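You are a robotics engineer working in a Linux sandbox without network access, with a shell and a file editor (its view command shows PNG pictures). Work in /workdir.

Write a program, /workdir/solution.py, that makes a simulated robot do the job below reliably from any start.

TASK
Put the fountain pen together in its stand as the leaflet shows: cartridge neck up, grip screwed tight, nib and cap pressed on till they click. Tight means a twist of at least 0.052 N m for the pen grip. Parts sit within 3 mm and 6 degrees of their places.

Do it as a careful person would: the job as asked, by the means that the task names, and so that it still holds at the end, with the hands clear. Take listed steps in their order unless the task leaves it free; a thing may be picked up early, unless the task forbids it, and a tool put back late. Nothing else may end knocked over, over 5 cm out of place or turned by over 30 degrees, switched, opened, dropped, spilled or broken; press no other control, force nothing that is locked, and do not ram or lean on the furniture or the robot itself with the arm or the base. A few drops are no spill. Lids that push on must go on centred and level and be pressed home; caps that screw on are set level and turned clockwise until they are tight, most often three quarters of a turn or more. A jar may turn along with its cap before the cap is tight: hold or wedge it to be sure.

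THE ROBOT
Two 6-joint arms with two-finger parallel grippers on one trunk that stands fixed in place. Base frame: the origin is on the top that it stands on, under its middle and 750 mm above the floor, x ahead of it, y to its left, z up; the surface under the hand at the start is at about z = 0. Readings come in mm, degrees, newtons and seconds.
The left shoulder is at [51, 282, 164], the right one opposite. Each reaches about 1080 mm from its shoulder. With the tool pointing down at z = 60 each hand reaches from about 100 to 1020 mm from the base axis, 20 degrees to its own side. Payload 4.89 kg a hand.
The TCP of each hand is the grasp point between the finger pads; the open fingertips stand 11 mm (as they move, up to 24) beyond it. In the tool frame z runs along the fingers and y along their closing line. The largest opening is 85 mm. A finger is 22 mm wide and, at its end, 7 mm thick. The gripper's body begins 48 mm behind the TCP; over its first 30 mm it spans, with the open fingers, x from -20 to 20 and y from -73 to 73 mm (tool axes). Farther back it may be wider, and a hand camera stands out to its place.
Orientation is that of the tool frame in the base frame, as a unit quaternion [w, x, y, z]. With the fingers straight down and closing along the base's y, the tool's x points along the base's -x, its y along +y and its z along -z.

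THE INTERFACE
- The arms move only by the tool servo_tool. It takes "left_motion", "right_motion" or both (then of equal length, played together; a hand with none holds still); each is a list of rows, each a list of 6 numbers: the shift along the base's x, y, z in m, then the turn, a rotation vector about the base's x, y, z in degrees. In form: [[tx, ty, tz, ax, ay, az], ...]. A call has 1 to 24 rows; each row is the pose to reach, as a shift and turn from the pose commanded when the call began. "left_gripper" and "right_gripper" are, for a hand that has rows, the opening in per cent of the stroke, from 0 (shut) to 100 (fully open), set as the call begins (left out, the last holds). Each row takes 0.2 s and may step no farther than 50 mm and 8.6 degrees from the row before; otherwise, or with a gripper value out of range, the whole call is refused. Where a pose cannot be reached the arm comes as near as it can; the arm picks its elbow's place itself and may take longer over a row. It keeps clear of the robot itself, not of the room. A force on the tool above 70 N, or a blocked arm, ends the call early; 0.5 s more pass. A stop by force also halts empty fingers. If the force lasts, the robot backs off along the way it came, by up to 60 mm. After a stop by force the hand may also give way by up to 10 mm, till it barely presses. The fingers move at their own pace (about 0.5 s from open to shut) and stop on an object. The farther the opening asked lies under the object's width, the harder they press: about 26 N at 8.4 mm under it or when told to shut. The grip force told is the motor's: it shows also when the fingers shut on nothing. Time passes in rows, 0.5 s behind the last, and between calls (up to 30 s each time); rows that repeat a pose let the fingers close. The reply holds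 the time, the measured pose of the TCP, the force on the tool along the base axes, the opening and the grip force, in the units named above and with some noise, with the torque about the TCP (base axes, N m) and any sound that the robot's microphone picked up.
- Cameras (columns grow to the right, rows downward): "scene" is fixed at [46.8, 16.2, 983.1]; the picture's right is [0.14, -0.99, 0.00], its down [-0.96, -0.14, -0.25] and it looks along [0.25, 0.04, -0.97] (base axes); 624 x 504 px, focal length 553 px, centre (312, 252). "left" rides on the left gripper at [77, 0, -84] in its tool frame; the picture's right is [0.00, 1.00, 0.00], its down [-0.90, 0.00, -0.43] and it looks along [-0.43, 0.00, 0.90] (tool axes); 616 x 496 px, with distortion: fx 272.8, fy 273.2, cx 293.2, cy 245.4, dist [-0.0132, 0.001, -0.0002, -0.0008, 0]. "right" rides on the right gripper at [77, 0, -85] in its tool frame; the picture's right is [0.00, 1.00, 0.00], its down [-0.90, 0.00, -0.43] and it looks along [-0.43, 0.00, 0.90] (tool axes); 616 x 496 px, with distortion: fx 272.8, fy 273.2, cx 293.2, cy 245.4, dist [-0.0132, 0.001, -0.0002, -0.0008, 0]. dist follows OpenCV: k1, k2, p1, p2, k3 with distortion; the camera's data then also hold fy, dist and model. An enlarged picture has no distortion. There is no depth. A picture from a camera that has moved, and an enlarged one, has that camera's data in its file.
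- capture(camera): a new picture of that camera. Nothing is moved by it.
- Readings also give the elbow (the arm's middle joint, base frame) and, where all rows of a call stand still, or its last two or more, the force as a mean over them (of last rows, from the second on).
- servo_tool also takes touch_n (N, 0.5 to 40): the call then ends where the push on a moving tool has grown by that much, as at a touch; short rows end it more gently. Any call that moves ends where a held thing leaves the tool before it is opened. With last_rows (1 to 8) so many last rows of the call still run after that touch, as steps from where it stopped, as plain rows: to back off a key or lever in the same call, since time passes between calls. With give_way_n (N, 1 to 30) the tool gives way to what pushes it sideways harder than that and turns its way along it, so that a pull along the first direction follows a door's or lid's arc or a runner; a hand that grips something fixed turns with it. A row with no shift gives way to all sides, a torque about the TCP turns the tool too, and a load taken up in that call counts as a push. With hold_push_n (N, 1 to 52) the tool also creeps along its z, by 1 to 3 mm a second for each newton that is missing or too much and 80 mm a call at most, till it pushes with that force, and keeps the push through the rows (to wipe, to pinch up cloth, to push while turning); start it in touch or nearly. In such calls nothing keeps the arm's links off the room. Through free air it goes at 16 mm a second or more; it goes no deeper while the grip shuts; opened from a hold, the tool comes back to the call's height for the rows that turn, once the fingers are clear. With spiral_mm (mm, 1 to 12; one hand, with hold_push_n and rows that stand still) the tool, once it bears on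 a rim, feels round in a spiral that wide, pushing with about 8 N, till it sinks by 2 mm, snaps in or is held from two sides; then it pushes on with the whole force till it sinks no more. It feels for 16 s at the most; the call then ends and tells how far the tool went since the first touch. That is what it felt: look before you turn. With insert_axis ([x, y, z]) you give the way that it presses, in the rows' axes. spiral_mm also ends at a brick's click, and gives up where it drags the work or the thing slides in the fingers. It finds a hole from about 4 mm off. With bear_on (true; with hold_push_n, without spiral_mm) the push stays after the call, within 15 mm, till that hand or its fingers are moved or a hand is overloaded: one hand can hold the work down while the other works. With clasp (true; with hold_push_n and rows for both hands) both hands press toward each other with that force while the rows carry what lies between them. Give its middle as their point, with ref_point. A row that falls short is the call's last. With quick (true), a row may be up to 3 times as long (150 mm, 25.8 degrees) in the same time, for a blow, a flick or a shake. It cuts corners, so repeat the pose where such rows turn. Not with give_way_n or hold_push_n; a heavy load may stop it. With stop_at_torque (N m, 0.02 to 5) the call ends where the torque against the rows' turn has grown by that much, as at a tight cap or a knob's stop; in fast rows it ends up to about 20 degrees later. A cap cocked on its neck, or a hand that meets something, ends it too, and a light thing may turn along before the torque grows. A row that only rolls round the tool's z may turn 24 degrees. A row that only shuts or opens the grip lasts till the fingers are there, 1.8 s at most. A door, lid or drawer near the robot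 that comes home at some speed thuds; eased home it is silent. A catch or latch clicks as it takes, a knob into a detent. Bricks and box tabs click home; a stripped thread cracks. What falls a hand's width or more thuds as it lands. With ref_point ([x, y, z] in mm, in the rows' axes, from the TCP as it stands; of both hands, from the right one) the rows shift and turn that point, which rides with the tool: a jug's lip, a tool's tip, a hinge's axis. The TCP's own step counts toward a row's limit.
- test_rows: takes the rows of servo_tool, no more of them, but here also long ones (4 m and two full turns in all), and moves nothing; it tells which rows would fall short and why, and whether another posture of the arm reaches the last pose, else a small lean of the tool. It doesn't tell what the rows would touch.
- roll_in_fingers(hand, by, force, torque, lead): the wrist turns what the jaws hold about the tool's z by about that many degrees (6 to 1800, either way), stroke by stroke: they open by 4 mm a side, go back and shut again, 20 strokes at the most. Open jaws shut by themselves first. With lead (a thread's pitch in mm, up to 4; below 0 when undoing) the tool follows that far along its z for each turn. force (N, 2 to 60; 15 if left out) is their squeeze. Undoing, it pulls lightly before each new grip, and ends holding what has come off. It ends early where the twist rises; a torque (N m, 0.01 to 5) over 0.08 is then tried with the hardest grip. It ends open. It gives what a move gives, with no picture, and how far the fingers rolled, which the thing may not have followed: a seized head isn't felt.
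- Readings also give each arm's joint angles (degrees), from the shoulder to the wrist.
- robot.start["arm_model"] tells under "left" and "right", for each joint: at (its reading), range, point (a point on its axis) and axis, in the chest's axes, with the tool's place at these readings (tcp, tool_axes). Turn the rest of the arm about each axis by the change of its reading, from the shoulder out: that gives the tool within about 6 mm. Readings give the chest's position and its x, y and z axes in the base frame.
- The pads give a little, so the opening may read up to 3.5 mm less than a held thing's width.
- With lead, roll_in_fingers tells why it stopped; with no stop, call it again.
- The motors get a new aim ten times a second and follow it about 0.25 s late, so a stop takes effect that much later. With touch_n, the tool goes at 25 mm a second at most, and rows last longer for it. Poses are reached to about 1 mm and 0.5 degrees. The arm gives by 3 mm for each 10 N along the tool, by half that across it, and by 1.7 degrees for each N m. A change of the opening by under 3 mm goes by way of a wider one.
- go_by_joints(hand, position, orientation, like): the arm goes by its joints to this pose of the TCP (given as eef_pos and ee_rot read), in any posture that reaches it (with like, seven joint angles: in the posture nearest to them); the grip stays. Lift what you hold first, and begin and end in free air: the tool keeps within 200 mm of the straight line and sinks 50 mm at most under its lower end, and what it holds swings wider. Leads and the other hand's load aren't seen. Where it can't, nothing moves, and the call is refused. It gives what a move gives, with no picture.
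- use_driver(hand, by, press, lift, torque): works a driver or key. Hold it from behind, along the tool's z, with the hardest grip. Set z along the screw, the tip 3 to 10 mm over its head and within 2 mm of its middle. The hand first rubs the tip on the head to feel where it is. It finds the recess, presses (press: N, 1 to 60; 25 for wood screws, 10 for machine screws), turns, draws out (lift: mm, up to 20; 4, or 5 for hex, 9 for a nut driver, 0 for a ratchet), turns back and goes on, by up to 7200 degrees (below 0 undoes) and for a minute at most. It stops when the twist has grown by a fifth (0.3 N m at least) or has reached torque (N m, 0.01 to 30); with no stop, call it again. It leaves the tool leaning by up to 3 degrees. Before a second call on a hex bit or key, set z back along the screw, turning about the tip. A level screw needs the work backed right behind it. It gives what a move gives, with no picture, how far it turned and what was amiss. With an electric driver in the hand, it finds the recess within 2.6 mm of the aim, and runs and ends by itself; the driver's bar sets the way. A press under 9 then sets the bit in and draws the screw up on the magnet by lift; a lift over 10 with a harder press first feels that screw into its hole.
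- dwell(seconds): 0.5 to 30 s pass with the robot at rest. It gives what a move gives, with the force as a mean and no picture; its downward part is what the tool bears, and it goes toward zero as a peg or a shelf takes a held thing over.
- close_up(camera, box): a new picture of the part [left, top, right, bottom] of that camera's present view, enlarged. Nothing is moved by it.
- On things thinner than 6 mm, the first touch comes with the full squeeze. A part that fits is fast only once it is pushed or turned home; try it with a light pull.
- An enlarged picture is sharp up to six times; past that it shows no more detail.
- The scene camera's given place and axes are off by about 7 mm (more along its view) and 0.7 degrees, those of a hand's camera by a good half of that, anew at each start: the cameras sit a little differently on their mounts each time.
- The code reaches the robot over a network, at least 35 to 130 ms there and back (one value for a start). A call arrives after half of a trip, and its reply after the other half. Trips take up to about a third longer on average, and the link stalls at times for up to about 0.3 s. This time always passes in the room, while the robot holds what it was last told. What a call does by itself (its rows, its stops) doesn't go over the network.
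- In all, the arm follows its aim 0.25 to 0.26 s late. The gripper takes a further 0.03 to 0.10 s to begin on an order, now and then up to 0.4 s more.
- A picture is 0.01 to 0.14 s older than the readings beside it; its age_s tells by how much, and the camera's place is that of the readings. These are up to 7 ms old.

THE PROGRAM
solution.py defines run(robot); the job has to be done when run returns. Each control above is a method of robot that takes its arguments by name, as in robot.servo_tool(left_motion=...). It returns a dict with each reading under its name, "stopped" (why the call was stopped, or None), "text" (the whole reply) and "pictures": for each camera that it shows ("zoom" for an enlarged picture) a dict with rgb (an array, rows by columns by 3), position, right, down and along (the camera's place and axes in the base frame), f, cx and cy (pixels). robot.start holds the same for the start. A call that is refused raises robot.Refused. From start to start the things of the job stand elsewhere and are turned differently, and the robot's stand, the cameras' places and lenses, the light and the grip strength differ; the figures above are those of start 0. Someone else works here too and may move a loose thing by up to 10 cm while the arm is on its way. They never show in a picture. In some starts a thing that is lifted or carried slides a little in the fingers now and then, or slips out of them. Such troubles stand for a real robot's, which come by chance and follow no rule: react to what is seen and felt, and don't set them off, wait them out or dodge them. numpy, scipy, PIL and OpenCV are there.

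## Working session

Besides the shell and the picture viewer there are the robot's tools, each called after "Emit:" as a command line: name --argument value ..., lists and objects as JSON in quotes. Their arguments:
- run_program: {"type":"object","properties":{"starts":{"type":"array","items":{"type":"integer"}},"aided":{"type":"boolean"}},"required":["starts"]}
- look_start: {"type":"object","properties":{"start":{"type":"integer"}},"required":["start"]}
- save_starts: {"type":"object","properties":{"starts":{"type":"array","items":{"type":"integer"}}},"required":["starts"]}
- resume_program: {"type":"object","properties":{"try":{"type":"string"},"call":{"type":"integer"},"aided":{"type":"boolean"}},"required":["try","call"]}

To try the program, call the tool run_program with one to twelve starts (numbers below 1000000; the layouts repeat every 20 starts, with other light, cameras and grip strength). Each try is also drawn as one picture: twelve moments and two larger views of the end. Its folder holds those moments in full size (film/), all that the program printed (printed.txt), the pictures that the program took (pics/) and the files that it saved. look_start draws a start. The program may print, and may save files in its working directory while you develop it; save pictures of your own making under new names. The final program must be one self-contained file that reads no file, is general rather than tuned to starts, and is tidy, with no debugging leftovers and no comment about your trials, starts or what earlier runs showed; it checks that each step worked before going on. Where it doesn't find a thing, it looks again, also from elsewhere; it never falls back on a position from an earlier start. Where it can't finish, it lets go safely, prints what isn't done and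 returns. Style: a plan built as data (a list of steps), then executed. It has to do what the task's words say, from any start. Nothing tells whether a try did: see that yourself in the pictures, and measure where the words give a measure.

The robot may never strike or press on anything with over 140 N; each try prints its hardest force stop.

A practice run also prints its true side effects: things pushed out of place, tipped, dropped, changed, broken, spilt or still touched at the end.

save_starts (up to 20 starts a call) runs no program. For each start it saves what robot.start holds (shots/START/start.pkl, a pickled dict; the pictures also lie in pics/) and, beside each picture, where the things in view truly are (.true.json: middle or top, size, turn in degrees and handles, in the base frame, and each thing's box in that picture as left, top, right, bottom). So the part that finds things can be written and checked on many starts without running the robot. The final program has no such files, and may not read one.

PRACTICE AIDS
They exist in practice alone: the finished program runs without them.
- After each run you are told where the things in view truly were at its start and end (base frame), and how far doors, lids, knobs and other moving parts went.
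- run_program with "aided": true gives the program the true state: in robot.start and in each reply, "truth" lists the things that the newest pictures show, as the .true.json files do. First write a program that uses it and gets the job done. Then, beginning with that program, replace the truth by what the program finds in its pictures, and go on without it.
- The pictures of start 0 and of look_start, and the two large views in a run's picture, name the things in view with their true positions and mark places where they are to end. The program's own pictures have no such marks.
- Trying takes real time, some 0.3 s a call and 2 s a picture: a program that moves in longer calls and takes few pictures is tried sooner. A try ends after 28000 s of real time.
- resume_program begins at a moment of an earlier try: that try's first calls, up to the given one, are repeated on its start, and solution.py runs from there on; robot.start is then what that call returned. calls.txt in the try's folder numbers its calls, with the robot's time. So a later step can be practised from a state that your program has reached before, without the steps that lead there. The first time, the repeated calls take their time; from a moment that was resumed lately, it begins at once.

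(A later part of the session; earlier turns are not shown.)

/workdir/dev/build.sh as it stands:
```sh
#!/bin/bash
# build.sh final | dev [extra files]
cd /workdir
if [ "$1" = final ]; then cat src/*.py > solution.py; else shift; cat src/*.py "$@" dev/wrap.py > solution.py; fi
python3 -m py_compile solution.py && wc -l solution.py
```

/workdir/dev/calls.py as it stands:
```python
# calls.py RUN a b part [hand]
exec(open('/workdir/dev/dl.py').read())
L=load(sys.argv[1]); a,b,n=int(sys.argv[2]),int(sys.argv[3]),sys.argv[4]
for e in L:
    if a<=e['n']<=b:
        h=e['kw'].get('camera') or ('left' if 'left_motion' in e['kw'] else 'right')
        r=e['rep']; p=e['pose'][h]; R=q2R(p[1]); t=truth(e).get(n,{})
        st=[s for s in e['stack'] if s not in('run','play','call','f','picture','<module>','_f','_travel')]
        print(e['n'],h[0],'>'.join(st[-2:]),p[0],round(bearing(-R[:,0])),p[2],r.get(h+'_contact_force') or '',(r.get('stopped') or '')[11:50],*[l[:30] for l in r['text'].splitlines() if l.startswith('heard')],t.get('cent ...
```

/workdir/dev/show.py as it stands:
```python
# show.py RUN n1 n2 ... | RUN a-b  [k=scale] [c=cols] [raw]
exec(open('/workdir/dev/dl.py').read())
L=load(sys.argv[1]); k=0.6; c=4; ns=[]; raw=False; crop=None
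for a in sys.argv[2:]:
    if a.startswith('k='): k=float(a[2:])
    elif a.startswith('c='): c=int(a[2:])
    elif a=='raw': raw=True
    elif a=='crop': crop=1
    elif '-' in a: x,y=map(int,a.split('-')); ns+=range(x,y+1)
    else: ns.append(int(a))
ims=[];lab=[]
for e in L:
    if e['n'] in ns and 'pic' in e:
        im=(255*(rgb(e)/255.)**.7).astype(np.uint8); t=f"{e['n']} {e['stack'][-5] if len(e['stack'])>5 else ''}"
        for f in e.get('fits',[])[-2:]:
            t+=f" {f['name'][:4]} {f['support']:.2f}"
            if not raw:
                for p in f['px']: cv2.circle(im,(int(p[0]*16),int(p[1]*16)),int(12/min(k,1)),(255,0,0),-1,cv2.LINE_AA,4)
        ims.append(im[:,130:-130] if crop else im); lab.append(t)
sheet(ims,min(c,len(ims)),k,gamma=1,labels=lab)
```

```bash
cd /workdir; cat src/80_job.py
```

```text
# ---------------------------------------------------------------- the job

TIGHT = 0.052       # N m; the least twist that counts as tight
SET_OVER = {BARREL: 0.5, CARTRIDGE: 0.0, GRIP: 3.0, NIB: 3.0, CAP: 3.0}    # how far over its seat a part is set


class Job(Looker):
    def __init__(self, robot):
        super().__init__(robot)
        self.setbacks = Counter()   # how often an arm has failed to take a part

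    # ---- taking a part and letting it go

    def grasps(self, part, origin, axes):
        """The ways to hold a standing part from above, with how much each is to be avoided."""
        if part.shape.hexagon:
            turns = np.arange(30, 390, 60)
        else:
            turns = np.add.outer([90, 270], around(0, 30, 15) if part is CAP else np.arange(-90, 90, 10)).ravel()
        for by, higher in itertools.product(turns, {BARREL: (0, 12), GRIP: (0, 5)}.get(part, (0,))):
            tcp = origin + (part.hold + higher) * axes[:, 2]
            hidden_front = abs(wrap(by - 90)) / 30 + abs(wrap(by - 90, 180)) / 15 if part.shape.lines else 0
            yield Hold.of(part, (origin, axes), tcp, pointing_down(bearing(axes[:, 0]) + by)), higher / 2 + hidden_front

    def makeshift_grasps(self, part, origin, axes):
        """The ways to hold a part that lies, or stands close by another, with the pads' lower edges.
        Held aslant it can be stood up; held straight across or by its ends it can only be laid down elsewhere."""
        along, length, depth = axes[:, 2], part.shape.length, part.width / 2 - 1.2
        kinds = [(slant, part.hold - TIP + 5.5, abs(slant - 45) / 10) for slant in (30, 45, 60)]
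        if is_upright(axes):
            sides = heading(bearing(axes[:, 0]) + np.arange(0, 360, 60))
        else:
            sides = [unit(np.cross(UP, along))]
            kinds += [(0, 11 + share * length, 30) for share in (0.45, 0.15, 0.75)]
            over = np.cross(along, sides[0])
            for aside, way in itertools.product((0, 7, -7), (1, -1)):
                tcp = origin + length / 2 * along + aside * sides[0] + (tip_length(length) - depth) * over
                yield Hold.of(part, (origin, axes), tcp, axes_from(way * along, -over)), 35 + abs(aside) / 3
        for across, (slant, height, cost), way in itertools.product(sides, kinds, (1, -1)):
            over = np.cross(along, across)
            ahead, rear = turn(slant * across) @ -over, turn(slant * across) @ along
            tcp = origin + height * along - depth * over - TIP * ahead - 11 * rear
            yield Hold.of(part, (origin, axes), tcp, axes_from(way * across, ahead)), cost

    def seats(self, hand, hold):
        """The tool's poses with the held part in its seat, turned each way that fits, and their clearance."""
        part = hold.part
        turns = np.arange(0, 360, 15.0 if part in (CARTRIDGE, GRIP) else 60.0)
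        tcp, axes = hold.tool_for(*standing(self.goal(hold))(self.bench.stand + np.outer(turns, [0, 0, 1])))
        gaps = [self.room(hand, tcp + z * UP, axes, part.width + SPREAD, PARTS) for z in (-3, 50, 100)]
        return turns, tcp, axes, np.minimum.reduce(gaps)

    @staticmethod
    def goal(hold):
        """The height to which a part's foot is lowered; for the cartridge, the fingers stay over the barrel."""
        part = hold.part
        if part is not CARTRIDGE:
            return part.seat_z + SET_OVER[part]
        return max(part.seat_z, part.entry_z + 2.5 + TIP - np.linalg.norm(hold.foot))

    def may_handle(self, hand, part):
        """Whether an arm can swing in and out past the pen, with this part on it, without its shoulder brushing it."""
        return (part.seat_z + part.shape.length < SHOULDER_UNDERSIDE
                or level_distance(shoulder_of(hand), self.bench.stand) > SHOULDER_SWEEP)

    def choose_grasp(self, part, origin, axes, hands=HANDS, makeshift=False):
        """The arm and the hold that leave the most room, at the part and if possible where it goes."""
        grasps = list((self.makeshift_grasps if makeshift else self.grasps)(part, origin, axes))
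        spread, least = (TIGHT_SPREAD, -1) if makeshift else (SPREAD, ROOM)
        without, options = PARTS if part in self.bench.in_pen else [part], []
        for hand in filter(lambda hand: self.may_handle(hand, part), hands):
            at_seat = None if makeshift else self.seats(hand, grasps[0][0])[-1].max()
            for hold, cost in grasps:
                tcp, tool = hold.tool_for(origin, axes)
                gap = self.room(hand, tcp + np.outer([0, 20, 45, 90], UP), np.array([tool] * 4),
                                hold.width + spread, without).min()
                if gap > least:
                    after = self.free_places(hand, hold)[-1].max() if makeshift else at_seat
                    cost += abs(roll_of(hand, tcp, tool)) / 80 + 8 * self.setbacks[hand, part] + 10 * (hand != self.arm.hand)
                    options.append((min(gap, 12) + (min(after, 15) if after > ROOM else -70) - cost, hand, hold))
        if not options:
            raise Missed(f"there is no room to take hold of the {part.name}")
        return max(options, key=lambda option: option[0])[1:]

    def take(self, part):
        """Grips a standing part from above."""
        bench = self.bench
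        hand, hold = self.choose_grasp(part, *bench.pose_of(part))
        self.setbacks[hand, part] += 1
        self.use(hand)
        arm = self.arm
        self.travel(self.over(*hold.tool_for(*bench.pose_of(part))), part.width + SPREAD)
        if part in bench.in_pen:
            self.height_in_pen(part)
        for _ in range(3):
            if (pose := self.see(part, 9)) is None:
                bench.forget(part)
                raise Missed(f"the {part.name} is not where it was")
            bench.note(part, pose)
            hold = self.choose_grasp(part, *pose, hands=[hand])[1]
            tcp, axes = hold.tool_for(*pose)
            turned = angle_between(axes[:, 0], arm.axes[:, 0])
            self.travel((np.r_[tcp[:2], arm.tcp[2]], axes))
            if turned < 35 or not part.shape.lines:
                break
        arm.follow([(tcp + (part.shape.length - part.hold + TIP + 6) * UP, axes)], step=20.0)
        self.reach_down(tcp)
        if (pose := self.see(part, 4)) is None:
            raise Missed(f"the {part.name} is not between the fingers")
        arm.settle(hold.tool_for(*pose)[0])
        self.close_on(part, pose)
        self.setbacks[hand, part] -= 1

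    def reach_down(self, tcp):
        arm = self.arm
        if arm.shift(tcp + UP - arm.tcp, step=5.0, touch_n=6) and arm.tcp[2] > tcp[2] + 2:
            raise Missed("the fingers met something on their way down")

    def close_on(self, part, pose):
        arm = self.arm
        arm.play([[0.0] * 6] * 5, opening=0)
        hold = Hold.of(part, pose, *arm.pose)
        if not -2.8 < arm.opening - hold.width < 3.6:
            raise Missed(f"the fingers shut to {arm.opening:.1f} mm, which is not the {part.name}'s width")
        arm.hold, arm.gripped = hold, arm.opening

    def take_makeshift(self, part):
        """Picks up a part that lies or is hemmed in, with a squeeze too light to shoot it off the pads' edges."""
        pose = self.bench.pose_of(part)
        hand, hold = self.choose_grasp(part, *pose, makeshift=True)
        self.setbacks[hand, part] += 1
        self.use(hand)
        arm, (tcp, axes) = self.arm, hold.tool_for(*pose)
        _dbg("lying grasp", hand, np.round(tcp), np.round(axes[:, 2], 2), round(axes[2, 0], 2), hold.width)
        self.travel(self.over(tcp, axes), hold.width + TIGHT_SPREAD)
        self.bench.forget(part)
        arm.follow([(tcp + 25 * UP, axes)], step=20.0)
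        self.reach_down(tcp + UP)
        arm.settle(tcp)
        self.close_on(part, pose)
        arm.set_opening(arm.opening - 4.5)
        self.setbacks[hand, part] -= 1
        self.rise()

    def stands_free(self, part):
        origin, axes = self.bench.pose_of(part)
        with contextlib.suppress(Missed):
            return is_upright(axes) and bool(self.choose_grasp(part, origin, axes))
        return False

    def fetch(self, part):
        """Gets a part into the fingers, straight; one that lies or is hemmed in is first stood on a free place."""
        for _ in range(3):
            if part in self.bench.loose and not self.stands_free(part):
                self.take_makeshift(part)
                self.set_down()
        self.take(part)
        self.see_hold(carried=False)
        self.bench.forget(part)
        self.rise()

    def let_go(self):
        arm = self.arm
        arm.hold = None
        if arm.reading("finger_force") > 2 or arm.opening < 15:
            arm.set_opening(arm.opening + SPREAD)
        self.rise()

    def free_places(self, hand, hold):
        """The tool's poses with the held part on free places of the table, best first, and their clearance."""
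        spots = grid(np.arange(130, 400, 25.0), np.arange(-250, 251, 25.0), [0.0])
        free = np.minimum.reduce([obstacle(spots + 15 * UP) for obstacle in self.bench.obstacles()])
        spots = spots[np.argsort(np.linalg.norm(spots - [240, 0, 0], axis=1) / 10 - np.minimum(free, 60))[:20]]
        places = np.array([[x, y, yaw] for x, y, _ in spots for yaw in range(0, 360, 20)])
        opening = hold.width + SPREAD
        if abs(hold.axes[2, 2]) > 0.3:
            (tcp, axes), gaps = hold.tool_for(*standing(0)(places)), []
        else:   # it is laid down, so that there is room to take it aslant
            tcp, axes = standing(tip_length(hold.width) + 1)(places)
            axes = axes @ turn([0, 180, 0])
            gaps = [self.room(hand, tcp + 5 * UP, axes @ turn(40 * np.cross(hold.axes[:, 2], UP)), opening) - 3]
        return tcp, axes, np.minimum.reduce(gaps + [self.room(hand, tcp + z * UP, axes, opening) for z in (0, 45, 110)])

    def set_down(self):
        """Puts the held part on a free place of the table."""
        arm, bench, hold = self.arm, self.bench, self.arm.hold
        tcp, axes, gaps = self.free_places(arm.hand, hold)
        best = np.argmax(np.minimum(gaps, 12) - np.arange(len(gaps)) / 200 - abs(roll_of(arm.hand, tcp, axes)) / 200)
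        if gaps[best] < ROOM:
            raise Trouble(f"there is no room to set the {hold.part.name} down")
        self.travel(self.over(tcp[best], axes[best]))
        arm.follow([(tcp[best] + 20 * UP, axes[best])], step=12.0)
        if arm.shift(-24 * UP, step=1.0, touch_n=2.5):
            arm.shift(UP)
        bench.loose[hold.part] = hold.pose(np.r_[arm.tcp[:2], tcp[best, 2]], axes[best])
        self.let_go()

    # ---- the steps

    def put_in(self, part):
        """Fetches a part and lowers it into the stand or onto the pen."""
        bench = self.bench
        if part in bench.in_pen:
            return
        self.link.clicked = False
        self.fetch(part)
        arm = self.arm
        turns, tcp, axes, gaps = self.seats(arm.hand, arm.hold)
        if gaps.max() < ROOM:
            raise Trouble(f"the {arm.hand} arm has no room at the stand")
        best = np.argmax(np.minimum(gaps, 14) - abs(roll_of(arm.hand, tcp, axes)) / 60
                         + 8 * (gaps > 4) * (NIB in bench.in_pen and turns == bench.in_pen[NIB][0]))
        mouth = bench.mouth()
        self.travel(self.over(tcp[best] + (mouth + 34 - self.goal(arm.hold)) * UP, axes[best]))
        centre = self.see_mouth(part)
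        if not self.see_hold(carried=True):
            raise Trouble(f"the {part.name} has slid far in the fingers")
        arm.follow([arm.hold.tool_for(*standing(mouth + 9)([*centre, bench.stand[2] + turns[best]]))], step=12.0)
        self.feel_in(centre, mouth)
        self.see_stand()
        bench.in_pen[part] = turns[best], 0.0

    def feel_in(self, centre, mouth):
        """Lowers the held part to its goal.  Where it meets a rim, it is lifted and set down again
        a little to the side, in a widening pattern."""
        arm, part, goal = self.arm, self.arm.hold.part, self.goal(self.arm.hold)
        for gain, z in zip((1, 0.5, 0.35), np.linspace(mouth + 6, max(part.entry_z + 2.5, goal), 3)):
            arm.shift(np.r_[gain * (centre - arm.foot[:2]), min(z - arm.foot[2], -1)], step=3.0, touch_n=4)
        aim = centre
        for tap in range(30):
            for _ in range(5):
                left = arm.foot[2] - goal
                if left < 1 or arm.shift(-min(left, 24) * UP, step=1.0, touch_n=8 if part is BARREL else 3):
                    break
            _dbg("tap", part.name, tap, np.round(arm.foot[2], 1), np.round(np.r_[arm.foot[:2] - centre, 0] @ arm.axes, 2)[:2])
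            if (left := arm.foot[2] - goal) < 2:
                return
            last, aim = aim, centre + 0.3 * np.sqrt(tap) * heading(137.5 * tap)[:2]
            aside = 0.35 * (last - arm.foot[:2]) + aim - last
            arm.play([[0, 0, 0.002, 0, 0, 0], [*map(float, aside / 1000), 0.0025, 0, 0, 0]])
        raise Trouble(f"the {part.name} stopped {left:.0f} mm short of its place")

    def hold_in_pen(self, part):
        """Takes hold of a part on the pen again, if it has been let go."""
        if self.arm.hold is None:
            self.take(part)

    def leave(self, part):
        """Lets go of a part in the pen and checks by sight that it is in its seat."""
        bench = self.bench
        if self.arm.hold:
            self.let_go()
        elif not self.hover_near(bench.stand):
            raise Trouble("the camera cannot be brought over the stand")
        height = self.height_in_pen(part)
        if height is None and self.hover_near(bench.stand, bearing(self.arm.axes[:, 1])):
            height = self.height_in_pen(part)
        if height is None:
            bench.forget(part)
            raise Missed(f"the {part.name} is not to be seen in its place")
        if height > 4:
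            pose = bench.pose_of(part)
            bench.forget(part)
            bench.loose[part] = pose
            raise Trouble(f"the {part.name} stands {height:.0f} mm too high")

    def stroke(self):
        """The wrist's rolls between which the hand can turn freely over the pen, in clockwise order."""
        arm, rolls = self.arm, np.arange(160, -161, -5.0)
        tcp = np.tile(arm.tcp, (len(rolls), 1))
        axes = tool_axes(arm.hand, tcp, np.tile(-UP, (len(rolls), 1)), rolls)
        if turn_between(axes[0], axes[1])[2] > 0:
            rolls, axes = rolls[::-1], axes[::-1]
        free = self.gaps(arm.hand, tcp, axes, GRIP.width + 12, PARTS) > ROOM
        first = last = int(np.argmin(abs(rolls - arm.wrist_roll)))
        while first > 0 and free[first - 1]:
            first -= 1
        while last < len(rolls) - 1 and free[last + 1]:
            last += 1
        return rolls[first], rolls[last]

    def screw_tight(self, part):
        """Turns the grip clockwise, stroke by stroke, until the measured twist says that it is tight."""
        self.hold_in_pen(part)
        arm, (begin, end) = self.arm, self.stroke()
        _dbg("screw", begin, end)
        if abs(end - begin) < 60:
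            self.setbacks[arm.hand, part] += 3
            raise Trouble(f"the {arm.hand} hand has no room to turn the {part.name}")
        sense, turned = np.sign(end - begin), 0.0
        place, axes = np.r_[arm.foot[:2], part.seat_z + 2], arm.hold.pose(*arm.pose)[1]
        tcp = place + part.hold * UP
        while turned < 1800:
            if (end - arm.wrist_roll) * sense < 40:
                arm.hold = None
                arm.set_opening(part.width + 12)
                arm.follow([(tcp, tool_axes(arm.hand, tcp, -UP, begin))])
                arm.settle(tcp)
                self.close_on(part, (place, axes))
            before, step = arm.wrist_roll, 10 if turned < 800 else 4
            stopped = arm.roll(min((end - before) * sense - 20, 165, 24 * step), step, hold_push_n=4, stop_at_torque=0.07)
            turned += (arm.wrist_roll - before) * sense
            _dbg("turned", round(turned), np.round(arm.tcp, 1), arm.reading("contact_force"), arm.reading("wrist_torque")[2], stopped and stopped[:60])
            if (stopped or arm.twist(2) > 0.7 * TIGHT) and self.tighten():
                return
        raise Trouble(f"the {part.name} does not get tight")

    def tighten(self):
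        """Turns on in small steps to the thread's end, bearing down so that the stand stays put;
        tells whether the twist that it took is enough."""
        arm, twists = self.arm, []
        while len(twists) < 3 or len(twists) < 9 and np.mean(twists[-2:]) < 2 * TIGHT:
            arm.roll(2, 1, hold_push_n=5)
            twists.append(arm.twist(3))
            _dbg("twist", round(twists[-1], 3), round(arm.wrist_roll, 1), arm.tcp[2], arm.reading("contact_force"))
        if np.mean(twists[-3:]) < 1.3 * TIGHT:
            return False
        arm.roll(-7, 2)     # the barrel goes back to the middle of its play in the stand
        arm.shift(UP)
        return True

    def face_front(self, part):
        """Turns a part on the pen back to face its corner of the stand, if it has twisted in the fingers."""
        arm = self.arm
        self.see_hold(carried=False)
        origin, axes = arm.hold.pose(*arm.pose)
        error = wrap(bearing(self.bench.pose_of(part)[1][:, 0]) - bearing(axes[:, 0]))
        _dbg("face", part.name, round(error, 1))
        if abs(error) > (3 if part is CAP else 8):
            arm.follow([arm.hold.tool_for(origin + UP, turn(error * UP) @ axes)])

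    def press_home(self, part):
        """Pushes the part down in small steps until it has clicked and bears on its seat."""
        self.hold_in_pen(part)
        arm, link, push = self.arm, self.link, 0.0
        for _ in range(16):
            if not link.clicked:
                self.face_front(part)
            arm.play([[0, 0, -0.0015, 0, 0, 0]] * 3)
            push = arm.reading("contact_force")[2]
            _dbg("press", round(arm.foot[2], 1), arm.reading("contact_force"), link.clicked)
            if push > (7 if link.clicked else 20) or arm.foot[2] < part.seat_z - 5:
                break
        arm.shift(max(0.3 * push, 0.5) * UP)
        if not link.clicked:
            raise Trouble(f"the {part.name} did not click under a push of {push:.0f} N")

    def withdraw(self):
        self.rise()
        self.travel(swung_out(self.arm.hand, *PARKING[0]))

    # ---- when a step has not worked

    def recover(self):
        """Looks over the table again if something was missed, and gets the hand free."""
        bench, hold = self.bench, self.arm.hold
        if self.lost() and bench.lost_near is None:
            bench.lost_near = self.arm.tcp * [1, 1, 0]
        if hold is None or hold.part in bench.in_pen:
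            self.let_go()
        self.rise()
        if bench.stale or self.lost():
            self.link.call("dwell", seconds=2)
            self.survey()
        if self.arm.hold:
            self.set_down()

    def give_up(self):
        """Sets down what is held and takes the hand away."""
        for action in (self.set_down, self.let_go, self.withdraw):
            hold = self.arm.hold
            if action != self.set_down or hold and hold.part not in self.bench.in_pen:
                with contextlib.suppress(Trouble):
                    action()


@dataclass(frozen=True)
class Step:
    what: str
    action: object
    parts: tuple = ()


PLAN = [
    Step("lift the hands and swing the left arm aside", Job.clear_the_view),
    Step("find the stand, the rack and the parts", Job.survey),
    Step("stand the barrel in the stand", Job.put_in, (BARREL,)),
    Step("let go of the barrel and check it", Job.leave, (BARREL,)),
    Step("put the cartridge into the barrel, neck up", Job.put_in, (CARTRIDGE,)),
    Step("let go of the cartridge and check it", Job.leave, (CARTRIDGE,)),
    Step("set the grip on the barrel", Job.put_in, (GRIP,)),
    Step("screw the grip tight", Job.screw_tight, (GRIP,)),
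    Step("let go of the grip and check it", Job.leave, (GRIP,)),
    Step("set the nib into the grip", Job.put_in, (NIB,)),
    Step("press the nib on till it clicks", Job.press_home, (NIB,)),
    Step("let go of the nib and check it", Job.leave, (NIB,)),
    Step("set the cap over the nib", Job.put_in, (CAP,)),
    Step("press the cap on till it clicks", Job.press_home, (CAP,)),
    Step("let go of the cap and check it", Job.leave, (CAP,)),
    Step("take the hands clear", Job.withdraw),
]
PATIENCE = 6        # how many troubles one part may give before the job is left unfinished


def run(robot):
    job, troubles, index, troubled = Job(robot), Counter(), 0, False
    _DEV["arms"] = job.arms
    while index < len(PLAN):
        step = PLAN[index]
        _NOTE[0] = step.what
        try:
            if troubled and step.parts:
                job.recover()
            step.action(job, *step.parts)
            index, troubled = index + 1, False
        except Trouble as trouble:
            print(f"Trying to {step.what}: {trouble}.")
            _dbg("TROUBLE", trouble)
            job.bench.stale |= isinstance(trouble, Missed)
            troubles[step.parts] += 1
            if troubles[step.parts] > PATIENCE:
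                job.give_up()
                print("Not done: " + "; ".join(step.what for step in PLAN[index:-1]) + ".")
                return
            troubled = True
            if step.parts:
                index = next(k for k, other in enumerate(PLAN) if other.parts == step.parts)
    print("The pen is put together.")
```

```bash
cd /workdir; cat dev/wrap.py dev/x6.py dev/cover.py dev/rep.py
```

```text
# ---- development wrapper (not part of the final program)
import pickle as _pk, time as _time, traceback as _tb
_LOG=[]; _NOTE=['']
class _Rec:
    def __init__(s,r): s._r=r; s.start=r.start; s.Refused=r.Refused; s.last=dict(r.start); s.n=0
    def __getattr__(s,name):
        def f(**kw):
            rep=getattr(s._r,name)(**kw); s.n+=1
            s.last.update({k:v for k,v in rep.items() if k!='pictures'})
            fr=[x.name for x in _tb.extract_stack()[:-1] if x.filename.endswith('solution.py') or x.filename=='<string>']
            e=dict(n=s.n,call=name,kw=kw,stack=fr,note=_NOTE[0],rep={k:v for k,v in rep.items() if k!='pictures'},
                   pose={h:(s.last[h+'_eef_pos'],s.last[h+'_ee_rot'],s.last[h+'_gripper_width']) for h in HANDS},t=s.last['time_s'])
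            if rep.get('pictures'):
                pic=dict(list(rep['pictures'].values())[0]); pic['png']=cv2.imencode('.png',pic.pop('rgb'))[1].tobytes(); e['pic']=pic
                if 'arms' in _DEV and kw.get('camera') in HANDS:
                    m=_DEV['arms'][kw['camera']].mount; e['mount']=(m.error.copy(),m.offset.copy())
            _LOG.append(e); return rep
        return f
_DEV={}
_run=run
def run(robot):
    r=_Rec(robot); _DEV['robot']=r
    try: _run(r)
    finally: _pk.dump(_LOG,open('log.pkl','wb'))
_DBG=[]
def _dbg(*a):
    r=_DEV.get('robot'); open('dbg.txt','a').write(f"#{r.n} t{r.last['time_s']:.0f} "+' '.join(str(x) for x in a)+'\n')
_vi=View.__init__
def _vinit(s,*a,**k): _vi(s,*a,**k); s.entry=_LOG[-1]
View.__init__=_vinit
_refine=refine
def refine(views,shape,placement,start,spread,covers=(),*a,**k):
    f=_refine(views,shape,placement,start,spread,covers,*a,**k)
    name=next((p.name for p in PARTS if p.shape is shape),'stand' if shape is STAND else 'rack')
    for v in views:
        v.entry.setdefault('fits',[]).append(dict(name=name,origin=f.origin,axes=f.axes,support=f.support,px=visible_contour(v,shape,f.origin,f.axes,covers)[1].astype(np.float32)))
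        v.entry['mount']=(v.mount.error.copy(),v.mount.offset.copy())
    return f
# drops each part once on its way to the stand
_dropped=set(); _tr=Mover.travel
def _travel(s,pose,opening=None):
    arm=s.arm; st=[x.name for x in _tb.extract_stack()]
    if arm.hold and st[-2]=='put_in' and arm.hold.part not in _dropped:
        part=arm.hold.part; _dropped.add(part)
        S=s.link.robot.start; rng=np.random.default_rng(int(abs(S['left_eef_pos'][0]*10+S['right_eef_pos'][1]*100))+PARTS.index(part)+_SEED)
        f=rng.uniform(0,0.9); p=arm.tcp+f*(pose[0]-arm.tcp)
        with contextlib.suppress(NoWay): _tr(s,(p,arm.axes))
        d=unit(pose[0]-p)*0.02; _dbg('DROP',part.name,np.round(arm.foot)); arm.hold=None
        arm.play([[*map(float,d*(i+1)),0,0,0] for i in range(2)],opening=part.width+10)
        raise Trouble('(dropped)')
    return _tr(s,pose,opening)
Mover.travel=_travel; _SEED=0
# how many synthetic rest poses can be grasped
exec(open('/workdir/dev/dl.py').read())
def _dbg(*a): pass
class R:
    Refused=Exception
    def __init__(s): s.start=pickle.load(open(sorted(glob.glob('/workdir/shots/*/start.pkl'))[0],'rb'))
def layouts():
    out={}
    for d in sorted(glob.glob('/workdir/runs/02[0128]_*')):
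        n=int(d.split('start')[-1])%20
        if n in out: continue
        T={}
        for e in load(d)[:30]:
            if 'pic' in e:
                for k,v in truth(e).items(): T.setdefault(k,v)
        out[n]=T
    return out
if not os.path.exists('/tmp/lay.pkl'): pickle.dump(layouts(),open('/tmp/lay.pkl','wb'))
LAY=pickle.load(open('/tmp/lay.pkl','rb'))
def job(T,part):
    j=Job(R()); b=j.bench; xyz=lambda n:np.r_[T[n]['centre'][:2],T[n]['yaw']].astype(float)
    b.stand,b.rack,b.leaflet=xyz('stand'),xyz('rack'),xyz('leaflet'); b.loose[GRIP]=standing(0)(xyz('grip')); src=b.pose_of(part)[0]
    for p in PARTS[:PARTS.index(part)+1]:
        b.forget(p)
        if p is not part: b.in_pen[p]=(0,0)
    j.arm=j.arms['right']; p,a=swung_out('left',*PARKING[-1]); q=Rotation.from_matrix(a).as_quat(); j.link.readings['left_eef_pos']=p; j.link.readings['left_ee_rot']=[q[3],*q[:3]]
    j.free_places=lambda h,hold:(0,0,np.array([15.]))
    return j,src
def rest(j,part,src,rng):
    b=j.bench; L=part.shape.length; r=part.radius
    for _ in range(200):
        p=src+rng.uniform(0,1)*(b.stand-src); p[2]=0; p+=np.r_[rng.normal(0,15,2),0]; yaw=rng.uniform(0,360)
        z=float(b.ground(p)); obs=b.obstacles()+[capsule(*t) for t in TRUNK]+[cylinder(shoulder_of(h)*[1,1,0],UP,100,75) for h in HANDS]
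        gap=lambda p,yaw,z:min(o(p+np.outer(np.linspace(-L/2,L/2,12),heading(yaw))+(z+r+1.2)*UP).min() for o in obs)-r
        if gap(p,yaw,z)<-.9: continue
        go=abs(rng.normal(0,60)); d=heading(yaw+90); hit=False
        while go>0:
            q=p+d; go-=1; z=min(z,float(b.ground(q+(-r-2)*d)))
            if gap(q,yaw,z)<-1:
                k=max((-2,2),key=lambda k:gap(q,yaw+k,z)); hit=True
                if gap(q,yaw+k,z)>-1 and rng.uniform()<.93: yaw+=k; d=heading(yaw+90)
                else: break
            p=q
        if abs(b.ground(p)-z)>1: continue
        return lying(p+(z+part.width/2)*UP,L,0)(np.array([0,0,yaw])),hit,z
rng=np.random.default_rng(int(sys.argv[1])); C=Counter(); F=[]
for n,T in LAY.items():
    for part in PARTS:
        j,src=job(T,part)
        for k in range(4):
            j.bench.forget(part); pose,hit,z=rest(j,part,src,rng); j.bench.loose[part]=pose
            try: h,hold=j.choose_grasp(part,*pose,makeshift=True); res='ends' if hold.width>30 else 'across' if abs(hold.axes[2,2])<.3 else 'slant'
            except Missed: res='none'; F.append((n,part.name,pose))
            C[hit,z,res]+=1
print(sorted(C.items())); print(len(F)/sum(C.values()),Counter(f[1] for f in F),Counter(f[0] for f in F)); pickle.dump(F,open('/tmp/F.pkl','wb'))
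# rep.py RUNPREFIX : one line a try on troubles and on weak fits
exec(open('/workdir/dev/dl.py').read())
from collections import defaultdict
for d in sorted(glob.glob('/workdir/runs/'+sys.argv[1]+'*'),key=lambda s:int(s.split('start')[-1])):
    L=load(d); out=[]; last={}; sup=defaultdict(lambda:1); ref={}
    for e in L:
        for f in e.get('fits',[]):
            k=f['name'][:4]+('H' if 'see_hold' in e['stack'] else ''); sup[k]=min(sup[k],f['support'])
        T=truth(e) if 'pic' in e else {}
        for n,t in T.items():
            if n in('stand','rack','leaflet') or (n=='grip' and t['foot_top_z'][0]<1):
                if n in last and level_distance(last[n],t['centre'])>4: out.append(f"#{e['n']} {n} moved {np.subtract(t['centre'],last[n])[:2]}")
                last[n]=t['centre']
        if 'see_hold' in e['stack'] and T and e.get('fits'):
            n=e['fits'][0]['name']; h=e['kw']['camera']; tcp,R=np.array(e['pose'][h][0]),q2R(e['pose'][h][1])
            if n in T:
                x=np.r_[(np.array(T[n]['centre'])-tcp)@R,T[n]['tilt'],T[n]['yaw']-bearing(-R[:,0])]
                if 'fetch' in e['stack']: ref[n]=x
                elif n in ref:
                    dx=x-ref[n]; dx[4]=wrap(dx[4])
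                    if abs(dx[:3]).max()>1.8 or abs(dx[3])>1 or abs(dx[4])>4: out.append(f"#{e['n']} {n} slid {np.round(dx,1)}")
        if e['rep'].get('stopped') and 'force on the tool changed' not in e['rep']['stopped'] and 'torque grew' not in e['rep']['stopped']: out.append(f"#{e['n']} {e['rep']['stopped'][:110]}")
    dbg=open(d+'/dbg.txt').read().split('\n') if os.path.exists(d+'/dbg.txt') else []
    taps={l.split()[3][:4]:int(l.split()[4]) for l in dbg if ' tap ' in l and l.split()[4]!='0'}
    print(d.split('start')[-1],{h for h in HANDS if any(e['kw'].get('camera')==h for e in L)},'taps',taps,'weak',{k:round(v,2) for k,v in sup.items() if v<.65},*out)
```

```bash
cd /workdir; sed -i 's/_SEED=0/_SEED=3/' dev/x6.py; dev/build.sh dev dev/x6.py; cat dev/dl.py; cat dev/d.sh
```

```text
1899 solution.py
import pickle,glob,sys,os
for _f in sorted(glob.glob('/workdir/src/*.py')): exec(compile(open(_f).read(),_f,'exec'))
from PIL import Image
def load(d): return pickle.load(open(glob.glob('/workdir/runs/'+d+'*')[0]+'/log.pkl' if not d.startswith('/') else d+'/log.pkl','rb'))
def rgb(e): return cv2.imdecode(np.frombuffer(e['pic']['png'],np.uint8),1)
def q2R(q): return Rotation.from_quat([q[1],q[2],q[3],q[0]]).as_matrix()
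def view(e,mount=None):
    pic=dict(e['pic']); pic['rgb']=rgb(e); c=e['kw']['camera']
    if mount is None: mount=Mount(*e['mount']) if 'mount' in e else Mount()
    pose=(np.array(e['pose'][c][0]),q2R(e['pose'][c][1])) if c in HANDS else None
    return View(pic,mount,pose)
def truth(e): return {t['name'].split()[-1]:t for t in e['rep'].get('truth',[])}
def sheet(ims,cols,k=1.0,out='/workdir/pics/a.png',gamma=0.75,labels=None):
    o=[]
    h=max(i.shape[0] for i in ims); w=max(i.shape[1] for i in ims)
    for n,a in enumerate(ims):
        b=np.zeros((h,w,3),np.uint8); b[:a.shape[0],:a.shape[1]]=a
        b=cv2.resize(b,None,fx=k,fy=k,interpolation=cv2.INTER_AREA); b=(255*(b/255.)**gamma).astype(np.uint8)
        if labels: cv2.putText(b,str(labels[n]),(3,13),0,.45,(255,255,0),1)
        o.append(b)
    o+=[o[0]*0]*(-len(o)%cols)
    Image.fromarray(np.vstack([np.hstack(o[j:j+cols]) for j in range(0,len(o),cols)])).save(out)
def overlay(v,shape,origin,axes,covers=(),im=None,col=(255,0,0)):
    im=(255*(v.rgb/255.)**.7).astype(np.uint8) if im is None else im
    _,px,_=visible_contour(v,shape,origin,axes,covers)
    for p in px: cv2.circle(im,(int(p[0]*16),int(p[1]*16)),20,col,-1,cv2.LINE_AA,4)
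    return im
def recal(L,hand='right'):
    E=[e for e in L if 'pic' in e and 'calibrate' in e['stack'] and e['kw']['camera']==hand][-5:]; M=Mount(E[0]['mount'][0].copy(),E[0]['mount'][1]); f=E[0]['fits'][-1]
    refine([view(e,M) for e in E],STAND,standing(0),[*f['origin'][:2],bearing(f['axes'][:,0])],(8,8,5),reaches=(5,3,2),calibrate=True); return M
#!/bin/bash
# d.sh RUN : the recovery's lines
grep -v " tap \| turned \| twist \| press \| face \| screw " /workdir/runs/$1/dbg.txt | tr -s ' ' | cut -c1-${2:-170}
```

Emit:
run_program --starts '[9,17,8,1,11,19]' --aided true

```text
start 9: the program ran to its end; ended at 854 s after 463 calls; force stops 0; side effects: none; picture: runs/029_start9/film.png
truly, at the start (base frame, mm): pen stand middle [49.0, 192.0, 15.0], turned 87.0 degrees; pen barrel middle [191.0, -1.0, 38.0], turned -99.0 degrees; pen grip middle [255.0, -151.0, 19.0], turned -27.0 degrees; pen cap middle [175.0, -90.0, 51.0], turned -99.0 degrees; fountain pen leaflet middle [397.0, 263.0, 133.0], turned -88.0 degrees; pen parts rack middle [176.0, -90.0, 17.0], turned -99.0 degrees
truly, at the end (base frame, mm): pen stand middle [49.0, 193.0, 15.0], turned 86.0 degrees; pen barrel middle [49.0, 193.0, 38.0], turned -93.0 degrees; pen grip middle [49.0, 193.0, 83.0], turned 40.0 degrees; pen cap middle [49.0, 192.0, 106.0], turned -34.0 degrees
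Trying to stand the barrel in the stand: (dropped).
Trying to put the cartridge into the barrel, neck up: (dropped).
Trying to set the grip on the barrel: (dropped).
Trying to set the nib into the grip: (dropped).
Trying to set the cap over the nib: (dropped).
The pen is put together.

start 17: the program ran to its end; ended at 1129 s after 583 calls; force stops 0; side effects: none; picture: runs/029_start17/film.png
truly, at the start (base frame, mm): pen stand middle [160.0, 80.0, 15.0], turned 113.0 degrees; pen barrel middle [106.0, -48.0, 38.0], turned -85.0 degrees; ink cartridge middle [119.0, -182.0, 41.0], turned -85.0 degrees; pen nib middle [123.0, -227.0, 28.0], turned -85.0 degrees; pen cap middle [113.0, -137.0, 51.0], turned -85.0 degrees; fountain pen leaflet middle [400.0, 207.0, 133.0], turned -86.0 degrees
truly, at the end (base frame, mm): pen stand middle [160.0, 80.0, 15.0], turned 112.0 degrees; pen barrel middle [160.0, 80.0, 38.0], turned -69.0 degrees; pen grip middle [160.0, 80.0, 83.0], turned 45.0 degrees; pen cap middle [160.0, 80.0, 106.0], turned -129.0 degrees; fountain pen leaflet middle [400.0, 207.0, 133.0], turned -86.0 degrees
Trying to stand the barrel in the stand: (dropped).
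Trying to put the cartridge into the barrel, neck up: (dropped).
Trying to set the grip on the barrel: (dropped).
Trying to set the nib into the grip: (dropped).
Trying to set the nib into the grip: the nib has slipped out of the fingers.
Trying to set the cap over the nib: (dropped).
The pen is put together.

start 8: the program ran to its end; ended at 1468 s after 698 calls; force stops 0; side effects: none; picture: runs/029_start8/film.png
truly, at the start (base frame, mm): pen stand middle [76.0, 219.0, 15.0], turned -81.0 degrees; pen barrel middle [131.0, 114.0, 38.0], turned -90.0 degrees; ink cartridge middle [131.0, -21.0, 41.0], turned -90.0 degrees; pen nib middle [130.0, -66.0, 28.0], turned -90.0 degrees; pen cap middle [130.0, 24.0, 51.0], turned -90.0 degrees; fountain pen leaflet middle [377.0, 320.0, 133.0], turned -96.0 degrees
truly, at the end (base frame, mm): pen stand middle [77.0, 219.0, 15.0], turned -82.0 degrees; pen barrel middle [77.0, 219.0, 38.0], turned -82.0 degrees; pen grip middle [77.0, 219.0, 83.0], turned 37.0 degrees; pen cap middle [77.0, 218.0, 106.0], turned -22.0 degrees
Trying to stand the barrel in the stand: (dropped).
Trying to put the cartridge into the barrel, neck up: (dropped).
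Trying to set the grip on the barrel: (dropped).
Trying to set the nib into the grip: (dropped).
Trying to set the nib into the grip: the nib is not where it was.
Trying to set the cap over the nib: (dropped).
Trying to set the cap over the nib: the cap is not where it was.
Trying to set the cap over the nib: the cap is not where it was.
The pen is put together.

start 1: the program ran to its end; ended at 1959 s after 804 calls; force stops 0; side effects: none; picture: runs/029_start1/film.png
truly, at the start (base frame, mm): pen stand middle [126.0, 138.0, 15.0], turned 87.0 degrees; pen barrel middle [123.0, 8.0, 38.0], turned -88.0 degrees; ink cartridge middle [128.0, -127.0, 41.0], turned -88.0 degrees; pen grip middle [223.0, 24.0, 19.0], turned -51.0 degrees; pen nib middle [130.0, -172.0, 28.0], turned -88.0 degrees; pen cap middle [126.0, -82.0, 51.0], turned -88.0 degrees; fountain pen leaflet middle [387.0, 226.0, 133.0], turned -99.0 degrees; pen parts rack middle [127.0, -82.0, 17.0], turned -88.0 degrees
truly, at the end (base frame, mm): pen stand middle [127.0, 138.0, 15.0], turned 87.0 degrees; pen barrel middle [126.0, 138.0, 38.0], turned -94.0 degrees; pen grip middle [126.0, 138.0, 83.0], turned -152.0 degrees; pen cap middle [126.0, 138.0, 106.0], turned -33.0 degrees
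Trying to stand the barrel in the stand: (dropped).
Trying to put the cartridge into the barrel, neck up: (dropped).
Trying to put the cartridge into the barrel, neck up: the cartridge has slid far in the fingers.
Trying to put the cartridge into the barrel, neck up: the cartridge has slid far in the fingers.
Trying to set the grip on the barrel: (dropped).
Trying to set the grip on the barrel: the grip has slipped out of the fingers.
Trying to set the nib into the grip: (dropped).
Trying to set the nib into the grip: the fingers shut to 0.0 mm, which is not the nib's width.
Trying to set the nib into the grip: the nib is not where it was.
Trying to set the cap over the nib: (dropped).
The pen is put together.

start 11: the program ran to its end; ended at 2071 s after 605 calls; force stops 0; side effects: none; picture: runs/029_start11/film.png
truly, at the start (base frame, mm): pen stand middle [108.0, 105.0, 15.0], turned 102.0 degrees; pen barrel middle [168.0, -92.0, 38.0], turned -87.0 degrees; ink cartridge middle [174.0, -227.0, 41.0], turned -87.0 degrees; pen grip middle [256.0, -298.0, 19.0], turned -48.0 degrees; pen nib middle [177.0, -272.0, 28.0], turned -87.0 degrees; pen cap middle [171.0, -182.0, 51.0], turned -87.0 degrees; fountain pen leaflet middle [459.0, 105.0, 133.0], turned -88.0 degrees; pen parts rack middle [172.0, -182.0, 17.0], turned -87.0 degrees
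truly, at the end (base frame, mm): pen stand middle [109.0, 105.0, 15.0], turned 102.0 degrees; pen barrel middle [109.0, 105.0, 38.0], turned -78.0 degrees; ink cartridge middle [109.0, 105.0, 45.0], turned -67.0 degrees; pen grip middle [454.0, -130.0, 7.0], turned 70.0 degrees; pen nib middle [177.0, -272.0, 28.0], turned -87.0 degrees; pen cap middle [171.0, -182.0, 51.0], turned -87.0 degrees; fountain pen leaflet middle [459.0, 105.0, 133.0], turned -88.0 degrees
Trying to stand the barrel in the stand: (dropped).
Trying to put the cartridge into the barrel, neck up: (dropped).
Trying to set the grip on the barrel: (dropped).
Trying to set the grip on the barrel: the left arm cannot get to [ 173. -199.   78.].
Trying to set the grip on the barrel: the grip is not to be seen.
Trying to set the grip on the barrel: the fingers shut to 17.4 mm, which is not the grip's width.
Trying to set the grip on the barrel: the left arm cannot get to [ 252. -387.  206.].
Trying to set the grip on the barrel: there is no room to take hold of the grip.
Trying to set the grip on the barrel: there is no room to take hold of the grip.
Not done: set the grip on the barrel; screw the grip tight; let go of the grip and check it; set the nib into the grip; press the nib on till it clicks; let go of the nib and check it; set the cap over the nib; press the cap on till it clicks; let go of the cap and check it.

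start 19: the program ran to its end; ended at 120 s after 48 calls; force stops 0; side effects: none; picture: runs/029_start19/film.png
truly, at the start (base frame, mm): pen stand middle [143.0, 46.0, 15.0], turned 13.0 degrees; pen barrel middle [137.0, -98.0, 38.0], turned -87.0 degrees; ink cartridge middle [144.0, -232.0, 41.0], turned -87.0 degrees; pen grip middle [135.0, -42.0, 19.0], turned -76.0 degrees; pen nib middle [146.0, -277.0, 28.0], turned -87.0 degrees; pen cap middle [141.0, -188.0, 51.0], turned -87.0 degrees; fountain pen leaflet middle [376.0, 149.0, 133.0], turned -100.0 degrees; pen parts rack middle [142.0, -188.0, 17.0], turned -87.0 degrees
truly, at the end (base frame, mm): pen stand middle [143.0, 46.0, 15.0], turned 13.0 degrees; pen barrel middle [171.0, -15.0, 8.0], turned -168.0 degrees; ink cartridge middle [144.0, -232.0, 41.0], turned -87.0 degrees; pen grip middle [135.0, -42.0, 19.0], turned -75.0 degrees; pen nib middle [146.0, -277.0, 28.0], turned -87.0 degrees; pen cap middle [141.0, -188.0, 51.0], turned -87.0 degrees
Trying to stand the barrel in the stand: (dropped).
Trying to stand the barrel in the stand: the right arm cannot get to [515. 328. 146.].
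Trying to let go of the barrel and check it: the right arm cannot get to [499. 326. 146.].
Trying to let go of the barrel and check it: the right arm cannot get to [487. 336. 146.].
Trying to let go of the barrel and check it: the right arm cannot get to [447. 361. 146.].
Trying to let go of the barrel and check it: the right arm cannot get to [445. 346. 206.].
Trying to let go of the barrel and check it: the right arm cannot get to [465. 346. 146.].
Not done: let go of the barrel and check it; put the cartridge into the barrel, neck up; let go of the cartridge and check it; set the grip on the barrel; screw the grip tight; let go of the grip and check it; set the nib into the grip; press the nib on till it clicks; let go of the nib and check it; set the cap over the nib; press the cap on till it clicks; let go of the cap and check it.
```

```bash
cd /workdir; dev/d.sh 029_start19 | tail -40; echo ======; dev/d.sh 029_start11 | sed -n '/DROP grip/,$p' | head -90
```

```text
#24 t51 see grip [ 1.5 -2.1 0. 0. 0. -0. ] 0.12
#24 t51 spot grip [135. -42. 0.]
#26 t53 standing [134. -42. 0.] 0.85
#28 t58 see barrel [ 0.6 0.3 -0. -0.1 0. 0.7] 0.94
#32 t64 see barrel [ 0.1 0.3 -0. 0.2 -0. 1.8] 0.85
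#34 t67 hold barrel [ 0.4 0.2 0. 0. 0. -0.1] 0.84 [ 0.4 0.2 -0. 0.1 0. 0. ] 0.86
#37 t73 DROP barrel [138. -42. 96.]
#38 t74 TROUBLE (dropped)
#47 t89 see barrel [-4.7 0.2 0. -0. 0. -8.5] 0.09
#47 t89 TROUBLE the right arm cannot get to [515. 328. 146.]
#47 t89 TROUBLE the right arm cannot get to [499. 326. 146.]
#47 t89 TROUBLE the right arm cannot get to [487. 336. 146.]
#47 t89 TROUBLE the right arm cannot get to [447. 361. 146.]
#47 t89 TROUBLE the right arm cannot get to [445. 346. 206.]
#47 t89 TROUBLE the right arm cannot get to [465. 346. 146.]
======
#191 t347 DROP grip [ 200. -143. 105.]
#192 t348 TROUBLE (dropped)
#201 t364 see grip [-6.7 -0.4 0. 3. -0. -0. ] 0.11
#204 t367 height grip [ 0. -0.7 -2.6 0.2 0. -0. ] 0.2
#211 t384 spot grip [ 174.2 -177.4 0. ]
#213 t393 standing [ 173. -180. 20.] 0.73
#213 t393 lying grasp left [ 173. -199. 53.] [ 0. 0.71 -0.71] 0.71 12.0
#215 t403 TROUBLE the left arm cannot get to [ 173. -199. 78.]
#227 t424 see grip [-0.1 0.7 -0. 1. -0. 0. ] 0.15
#230 t426 height grip [ 0. -0.8 -2.5 0.1 0. 0. ] 0.21
#237 t445 spot grip [ 179.2 -269.6 0. ]
#239 t453 standing [ 182. -266. 20.] 0.27
#239 t453 lying [0.51, 0.49, 0.45, 0.17]
#244 t474 ends 3 [(np.float64(0.21), [171.0, -274.0, 27.0], [1.0, 0.06, -0.05]), (np.float64(0.13), [209.0, -273.0, 24.0], [-1.0, 0.02, 0.05]), (np.float64(0.19), [170.0,
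#244 t474 bore [np.float64(-0.22), np.float64(-0.17)]
#244 t474 spot grip [ 204. -180. 0.]
#247 t484 standing [ 189. -179. 20.] 0.23
#247 t484 lying [0.26, 0.23, 0.22, 0.2]
#247 t484 spot grip [162. -93. 0.]
#249 t497 standing [171. -90. 20.] 0.25
#249 t497 lying [0.5, 0.37, 0.3, 0.23]
#255 t520 ends 3 [(np.float64(0.23), [173.0, -94.0, 8.0], [-0.97, -0.07, 0.23]), (np.float64(0.08), [137.0, -95.0, 22.0], [0.91, 0.05, -0.42]), (np.float64(0.2), [162.0, 
#255 t520 bore [np.float64(-0.18), np.float64(0.17)]
#255 t520 spot grip [201. -99. 0.]
#257 t526 standing [188. -90. 20.] 0.13
#257 t526 lying [0.38, 0.29, 0.23, 0.15]
#257 t526 spot grip [ 210. -240. 0.]
#259 t542 standing [ 210. -234. 20.] 0.12
#259 t542 lying [0.35, 0.18, 0.15, 0.11]
#259 t542 spot grip [ 168. -138. 0.]
#261 t557 standing [ 172. -126. 20.] 0.14
#261 t557 lying [0.26, 0.18, 0.16, 0.12]
#261 t557 spot grip [ 204. -153. 0.]
#263 t570 standing [ 196. -164. 20.] 0.1
#263 t570 lying [0.26, 0.25, 0.24, 0.23]
#263 t570 spot grip [ 207. -207. 0.]
#265 t587 standing [ 201. -192. 0.] 0.0
#265 t587 lying [0.29, 0.21, 0.17, 0.16]
#265 t587 spot grip [ 213. -285. 0.]
#267 t600 standing [ 212. -288. 20.] 0.18
#267 t600 lying [0.53, 0.45, 0.28, 0.22]
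#273 t628 ends 3 [(np.float64(0.26), [212.0, -258.0, 23.0], [0.05, -1.0, -0.03]), (np.float64(0.11), [215.0, -293.0, 23.0], [-0.12, 0.99, -0.01]), (np.float64(0.22), [208
#273 t628 bore [np.float64(-0.16), np.float64(-0.12)]
#273 t628 spot grip [ 444. -126. 0.]
#275 t635 standing [ 441. -126. 0.] 0.26
#275 t635 lying [0.75]
#279 t648 ends 3 [(np.float64(0.52), [471.0, -134.0, 8.0], [-0.97, 0.26, -0.02]), (np.float64(0.2), [435.0, -124.0, 9.0], [0.96, -0.28, -0.05])]
#279 t648 bore [np.float64(0.92), np.float64(-1.25)]
#279 t648 spot grip [ 216. -267. 0.]
#282 t659 standing [ 207. -280. 0.] 0.06
#282 t659 lying [0.25, 0.23, 0.2, 0.18]
#282 t659 spot grip [ 213. -222. 0.]
#284 t671 standing [ 209. -217. 20.] 0.09
#284 t671 lying [0.29, 0.19, 0.13, 0.12]
#284 t671 spot grip [204. -78. 0.]
#286 t684 standing [196. -71. 0.] 0.23
#286 t684 lying [0.45, 0.33, 0.31, 0.28]
#292 t713 ends 3 [(np.float64(0.24), [191.0, -56.0, 25.0], [0.04, -1.0, -0.04]), (np.float64(0.17), [192.0, -93.0, 29.0], [-0.03, 0.97, -0.25]), (np.float64(0.17), [199.0
#292 t713 bore [np.float64(-0.68), np.float64(0.11)]
#292 t713 spot grip [ 210. -195. 0.]
#294 t723 standing [ 203. -177. 20.] 0.09
#294 t723 lying [0.31, 0.22, 0.19, 0.19]
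#294 t723 spot grip [ 207. -105. 0.]
#296 t741 standing [197. -93. 0.] 0.06
#296 t741 lying [0.35, 0.34, 0.26, 0.13]
#305 t777 see grip [-0.2 -1.4 -0. -2. -0. -0. ] 0.14
#308 t780 height grip [-0. -0.5 -2.5 0. -0. 0. ] 0.19
#315 t798 spot grip [ 172.2 -182.6 0. ]
#317 t806 standing [ 170. -183. 20.] 0.51
#317 t806 lying [0.56, 0.47, 0.46, 0.35]
#322 t833 ends 3 [(np.float64(0.39), [169.0, -182.0, 20.0], [-0.0, 0.93, -0.38]), (np.float64(0.37), [167.0, -149.0, 11.0], [0.06, -0.93, 0.36]), (np.float64(0.19), [168.
#322 t833 bore [np.float64(-0.17), np.float64(-0.15)]
#322 t833 spot grip [ 204. -180. 0.]
#325 t849 standing [ 189. -179. 20.] 0.28
#325 t849 lying [0.29, 0.25, 0.23, 0.22]
#325 t849 spot grip [201. -96. 0.]
#327 t866 standing [187. -92. 20.] 0.09
#327 t866 lying [0.4, 0.32, 0.23, 0.19]
#333 t894 ends 3 [(np.float64(0.19), [200.0, -90.0, 2.0], [-0.9, 0.02, 0.43]), (np.float64(0.25), [166.0, -91.0, 20.0], [0.92, 0.05, -0.38]), (np.float64(0.16), [203.0, -
#333 t894 bore [np.float64(-0.14), np.float64(-1.43)]
#333 t894 spot grip [162. -93. 0.]
#335 t902 standing [171. -92. 20.] 0.2
#335 t902 lying [0.52, 0.35, 0.32, 0.24]
#341 t928 ends 3 [(np.float64(0.2), [173.0, -93.0, 8.0], [-0.97, -0.08, 0.22]), (np.float64(0.07), [136.0, -96.0, 20.0], [0.92, 0.04, -0.39]), (np.float64(0.21), [162.0, 
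#341 t928 bore [np.float64(0.39), np.float64(-0.22)]
#341 t928 spot grip [ 204. -153. 0.]
#343 t935 standing [ 203. -140. 0.] 0.09
#343 t935 lying [0.32, 0.25, 0.18, 0.16]
#343 t935 spot grip [ 210. -240. 0.]
#345 t945 standing [ 207. -227. 0.] 0.09
```

```bash
cd /workdir; python3 dev/calls.py 029_start19 36 50 barrel | cut -c1-220; python3 dev/show.py 029_start19 40-47 k=0.6 c=3
```

```text
36 r rise>follow [136.7, -97.1, 153.7] 64 15.0 [-0.4, 0.7, -0.1]  [137.0, -97.0, 130.0] 0 -87.0
37 r travel>follow [138.7, -42.6, 153.1] 64 15.0 [0.2, 0.1, -0.4]  [139.0, -43.0, 129.0] 0 -87.0
38 r put_in [141.1, -2.2, 152.8] 64 25.2 [0.2, 0.6, -0.2]  [171.0, -15.0, 8.0] 90 -168.0
39 r recover [141.0, -2.3, 152.7] 64 25.2 [-0.9, -0.1, 0.6]  [171.0, -15.0, 8.0] 90 -168.0
40 r travel>follow [299.9, 170.0, 380.3] 0 25.2 [-0.7, 0.3, -0.1]  [171.0, -15.0, 8.0] 90 -168.0
41 r overview>look [299.9, 170.0, 380.3] 0 25.2   [171.0, -15.0, 8.0] 90 -168.0
42 r travel>follow [300.1, 139.7, 330.1] 0 25.2 [-0.1, -0.3, -0.4]  [171.0, -15.0, 8.0] 90 -168.0
43 r overview>look [300.1, 139.7, 330.1] 0 25.2   [171.0, -15.0, 8.0] 90 -168.0
44 r travel>follow [299.4, -141.0, 328.8] 0 25.2 [0.4, 0.0, -0.3]  [171.0, -15.0, 8.0] 90 -168.0
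45 r overview>look [299.4, -141.0, 328.8] 0 25.2   [171.0, -15.0, 8.0] 90 -168.0
46 r travel>follow [158.1, -98.8, 146.3] 0 29.8 [0.4, 0.0, 0.2]  [171.0, -15.0, 8.0] 90 -168.0
47 r see>look [158.1, -98.8, 146.3] 0 29.8   [171.0, -15.0, 8.0] 90 -168.0
48 r travel>follow [389.2, -285.3, 430.2] 0 29.8 [-0.6, -0.3, -0.1]  [171.0, -15.0, 8.0] 90 -168.0
```

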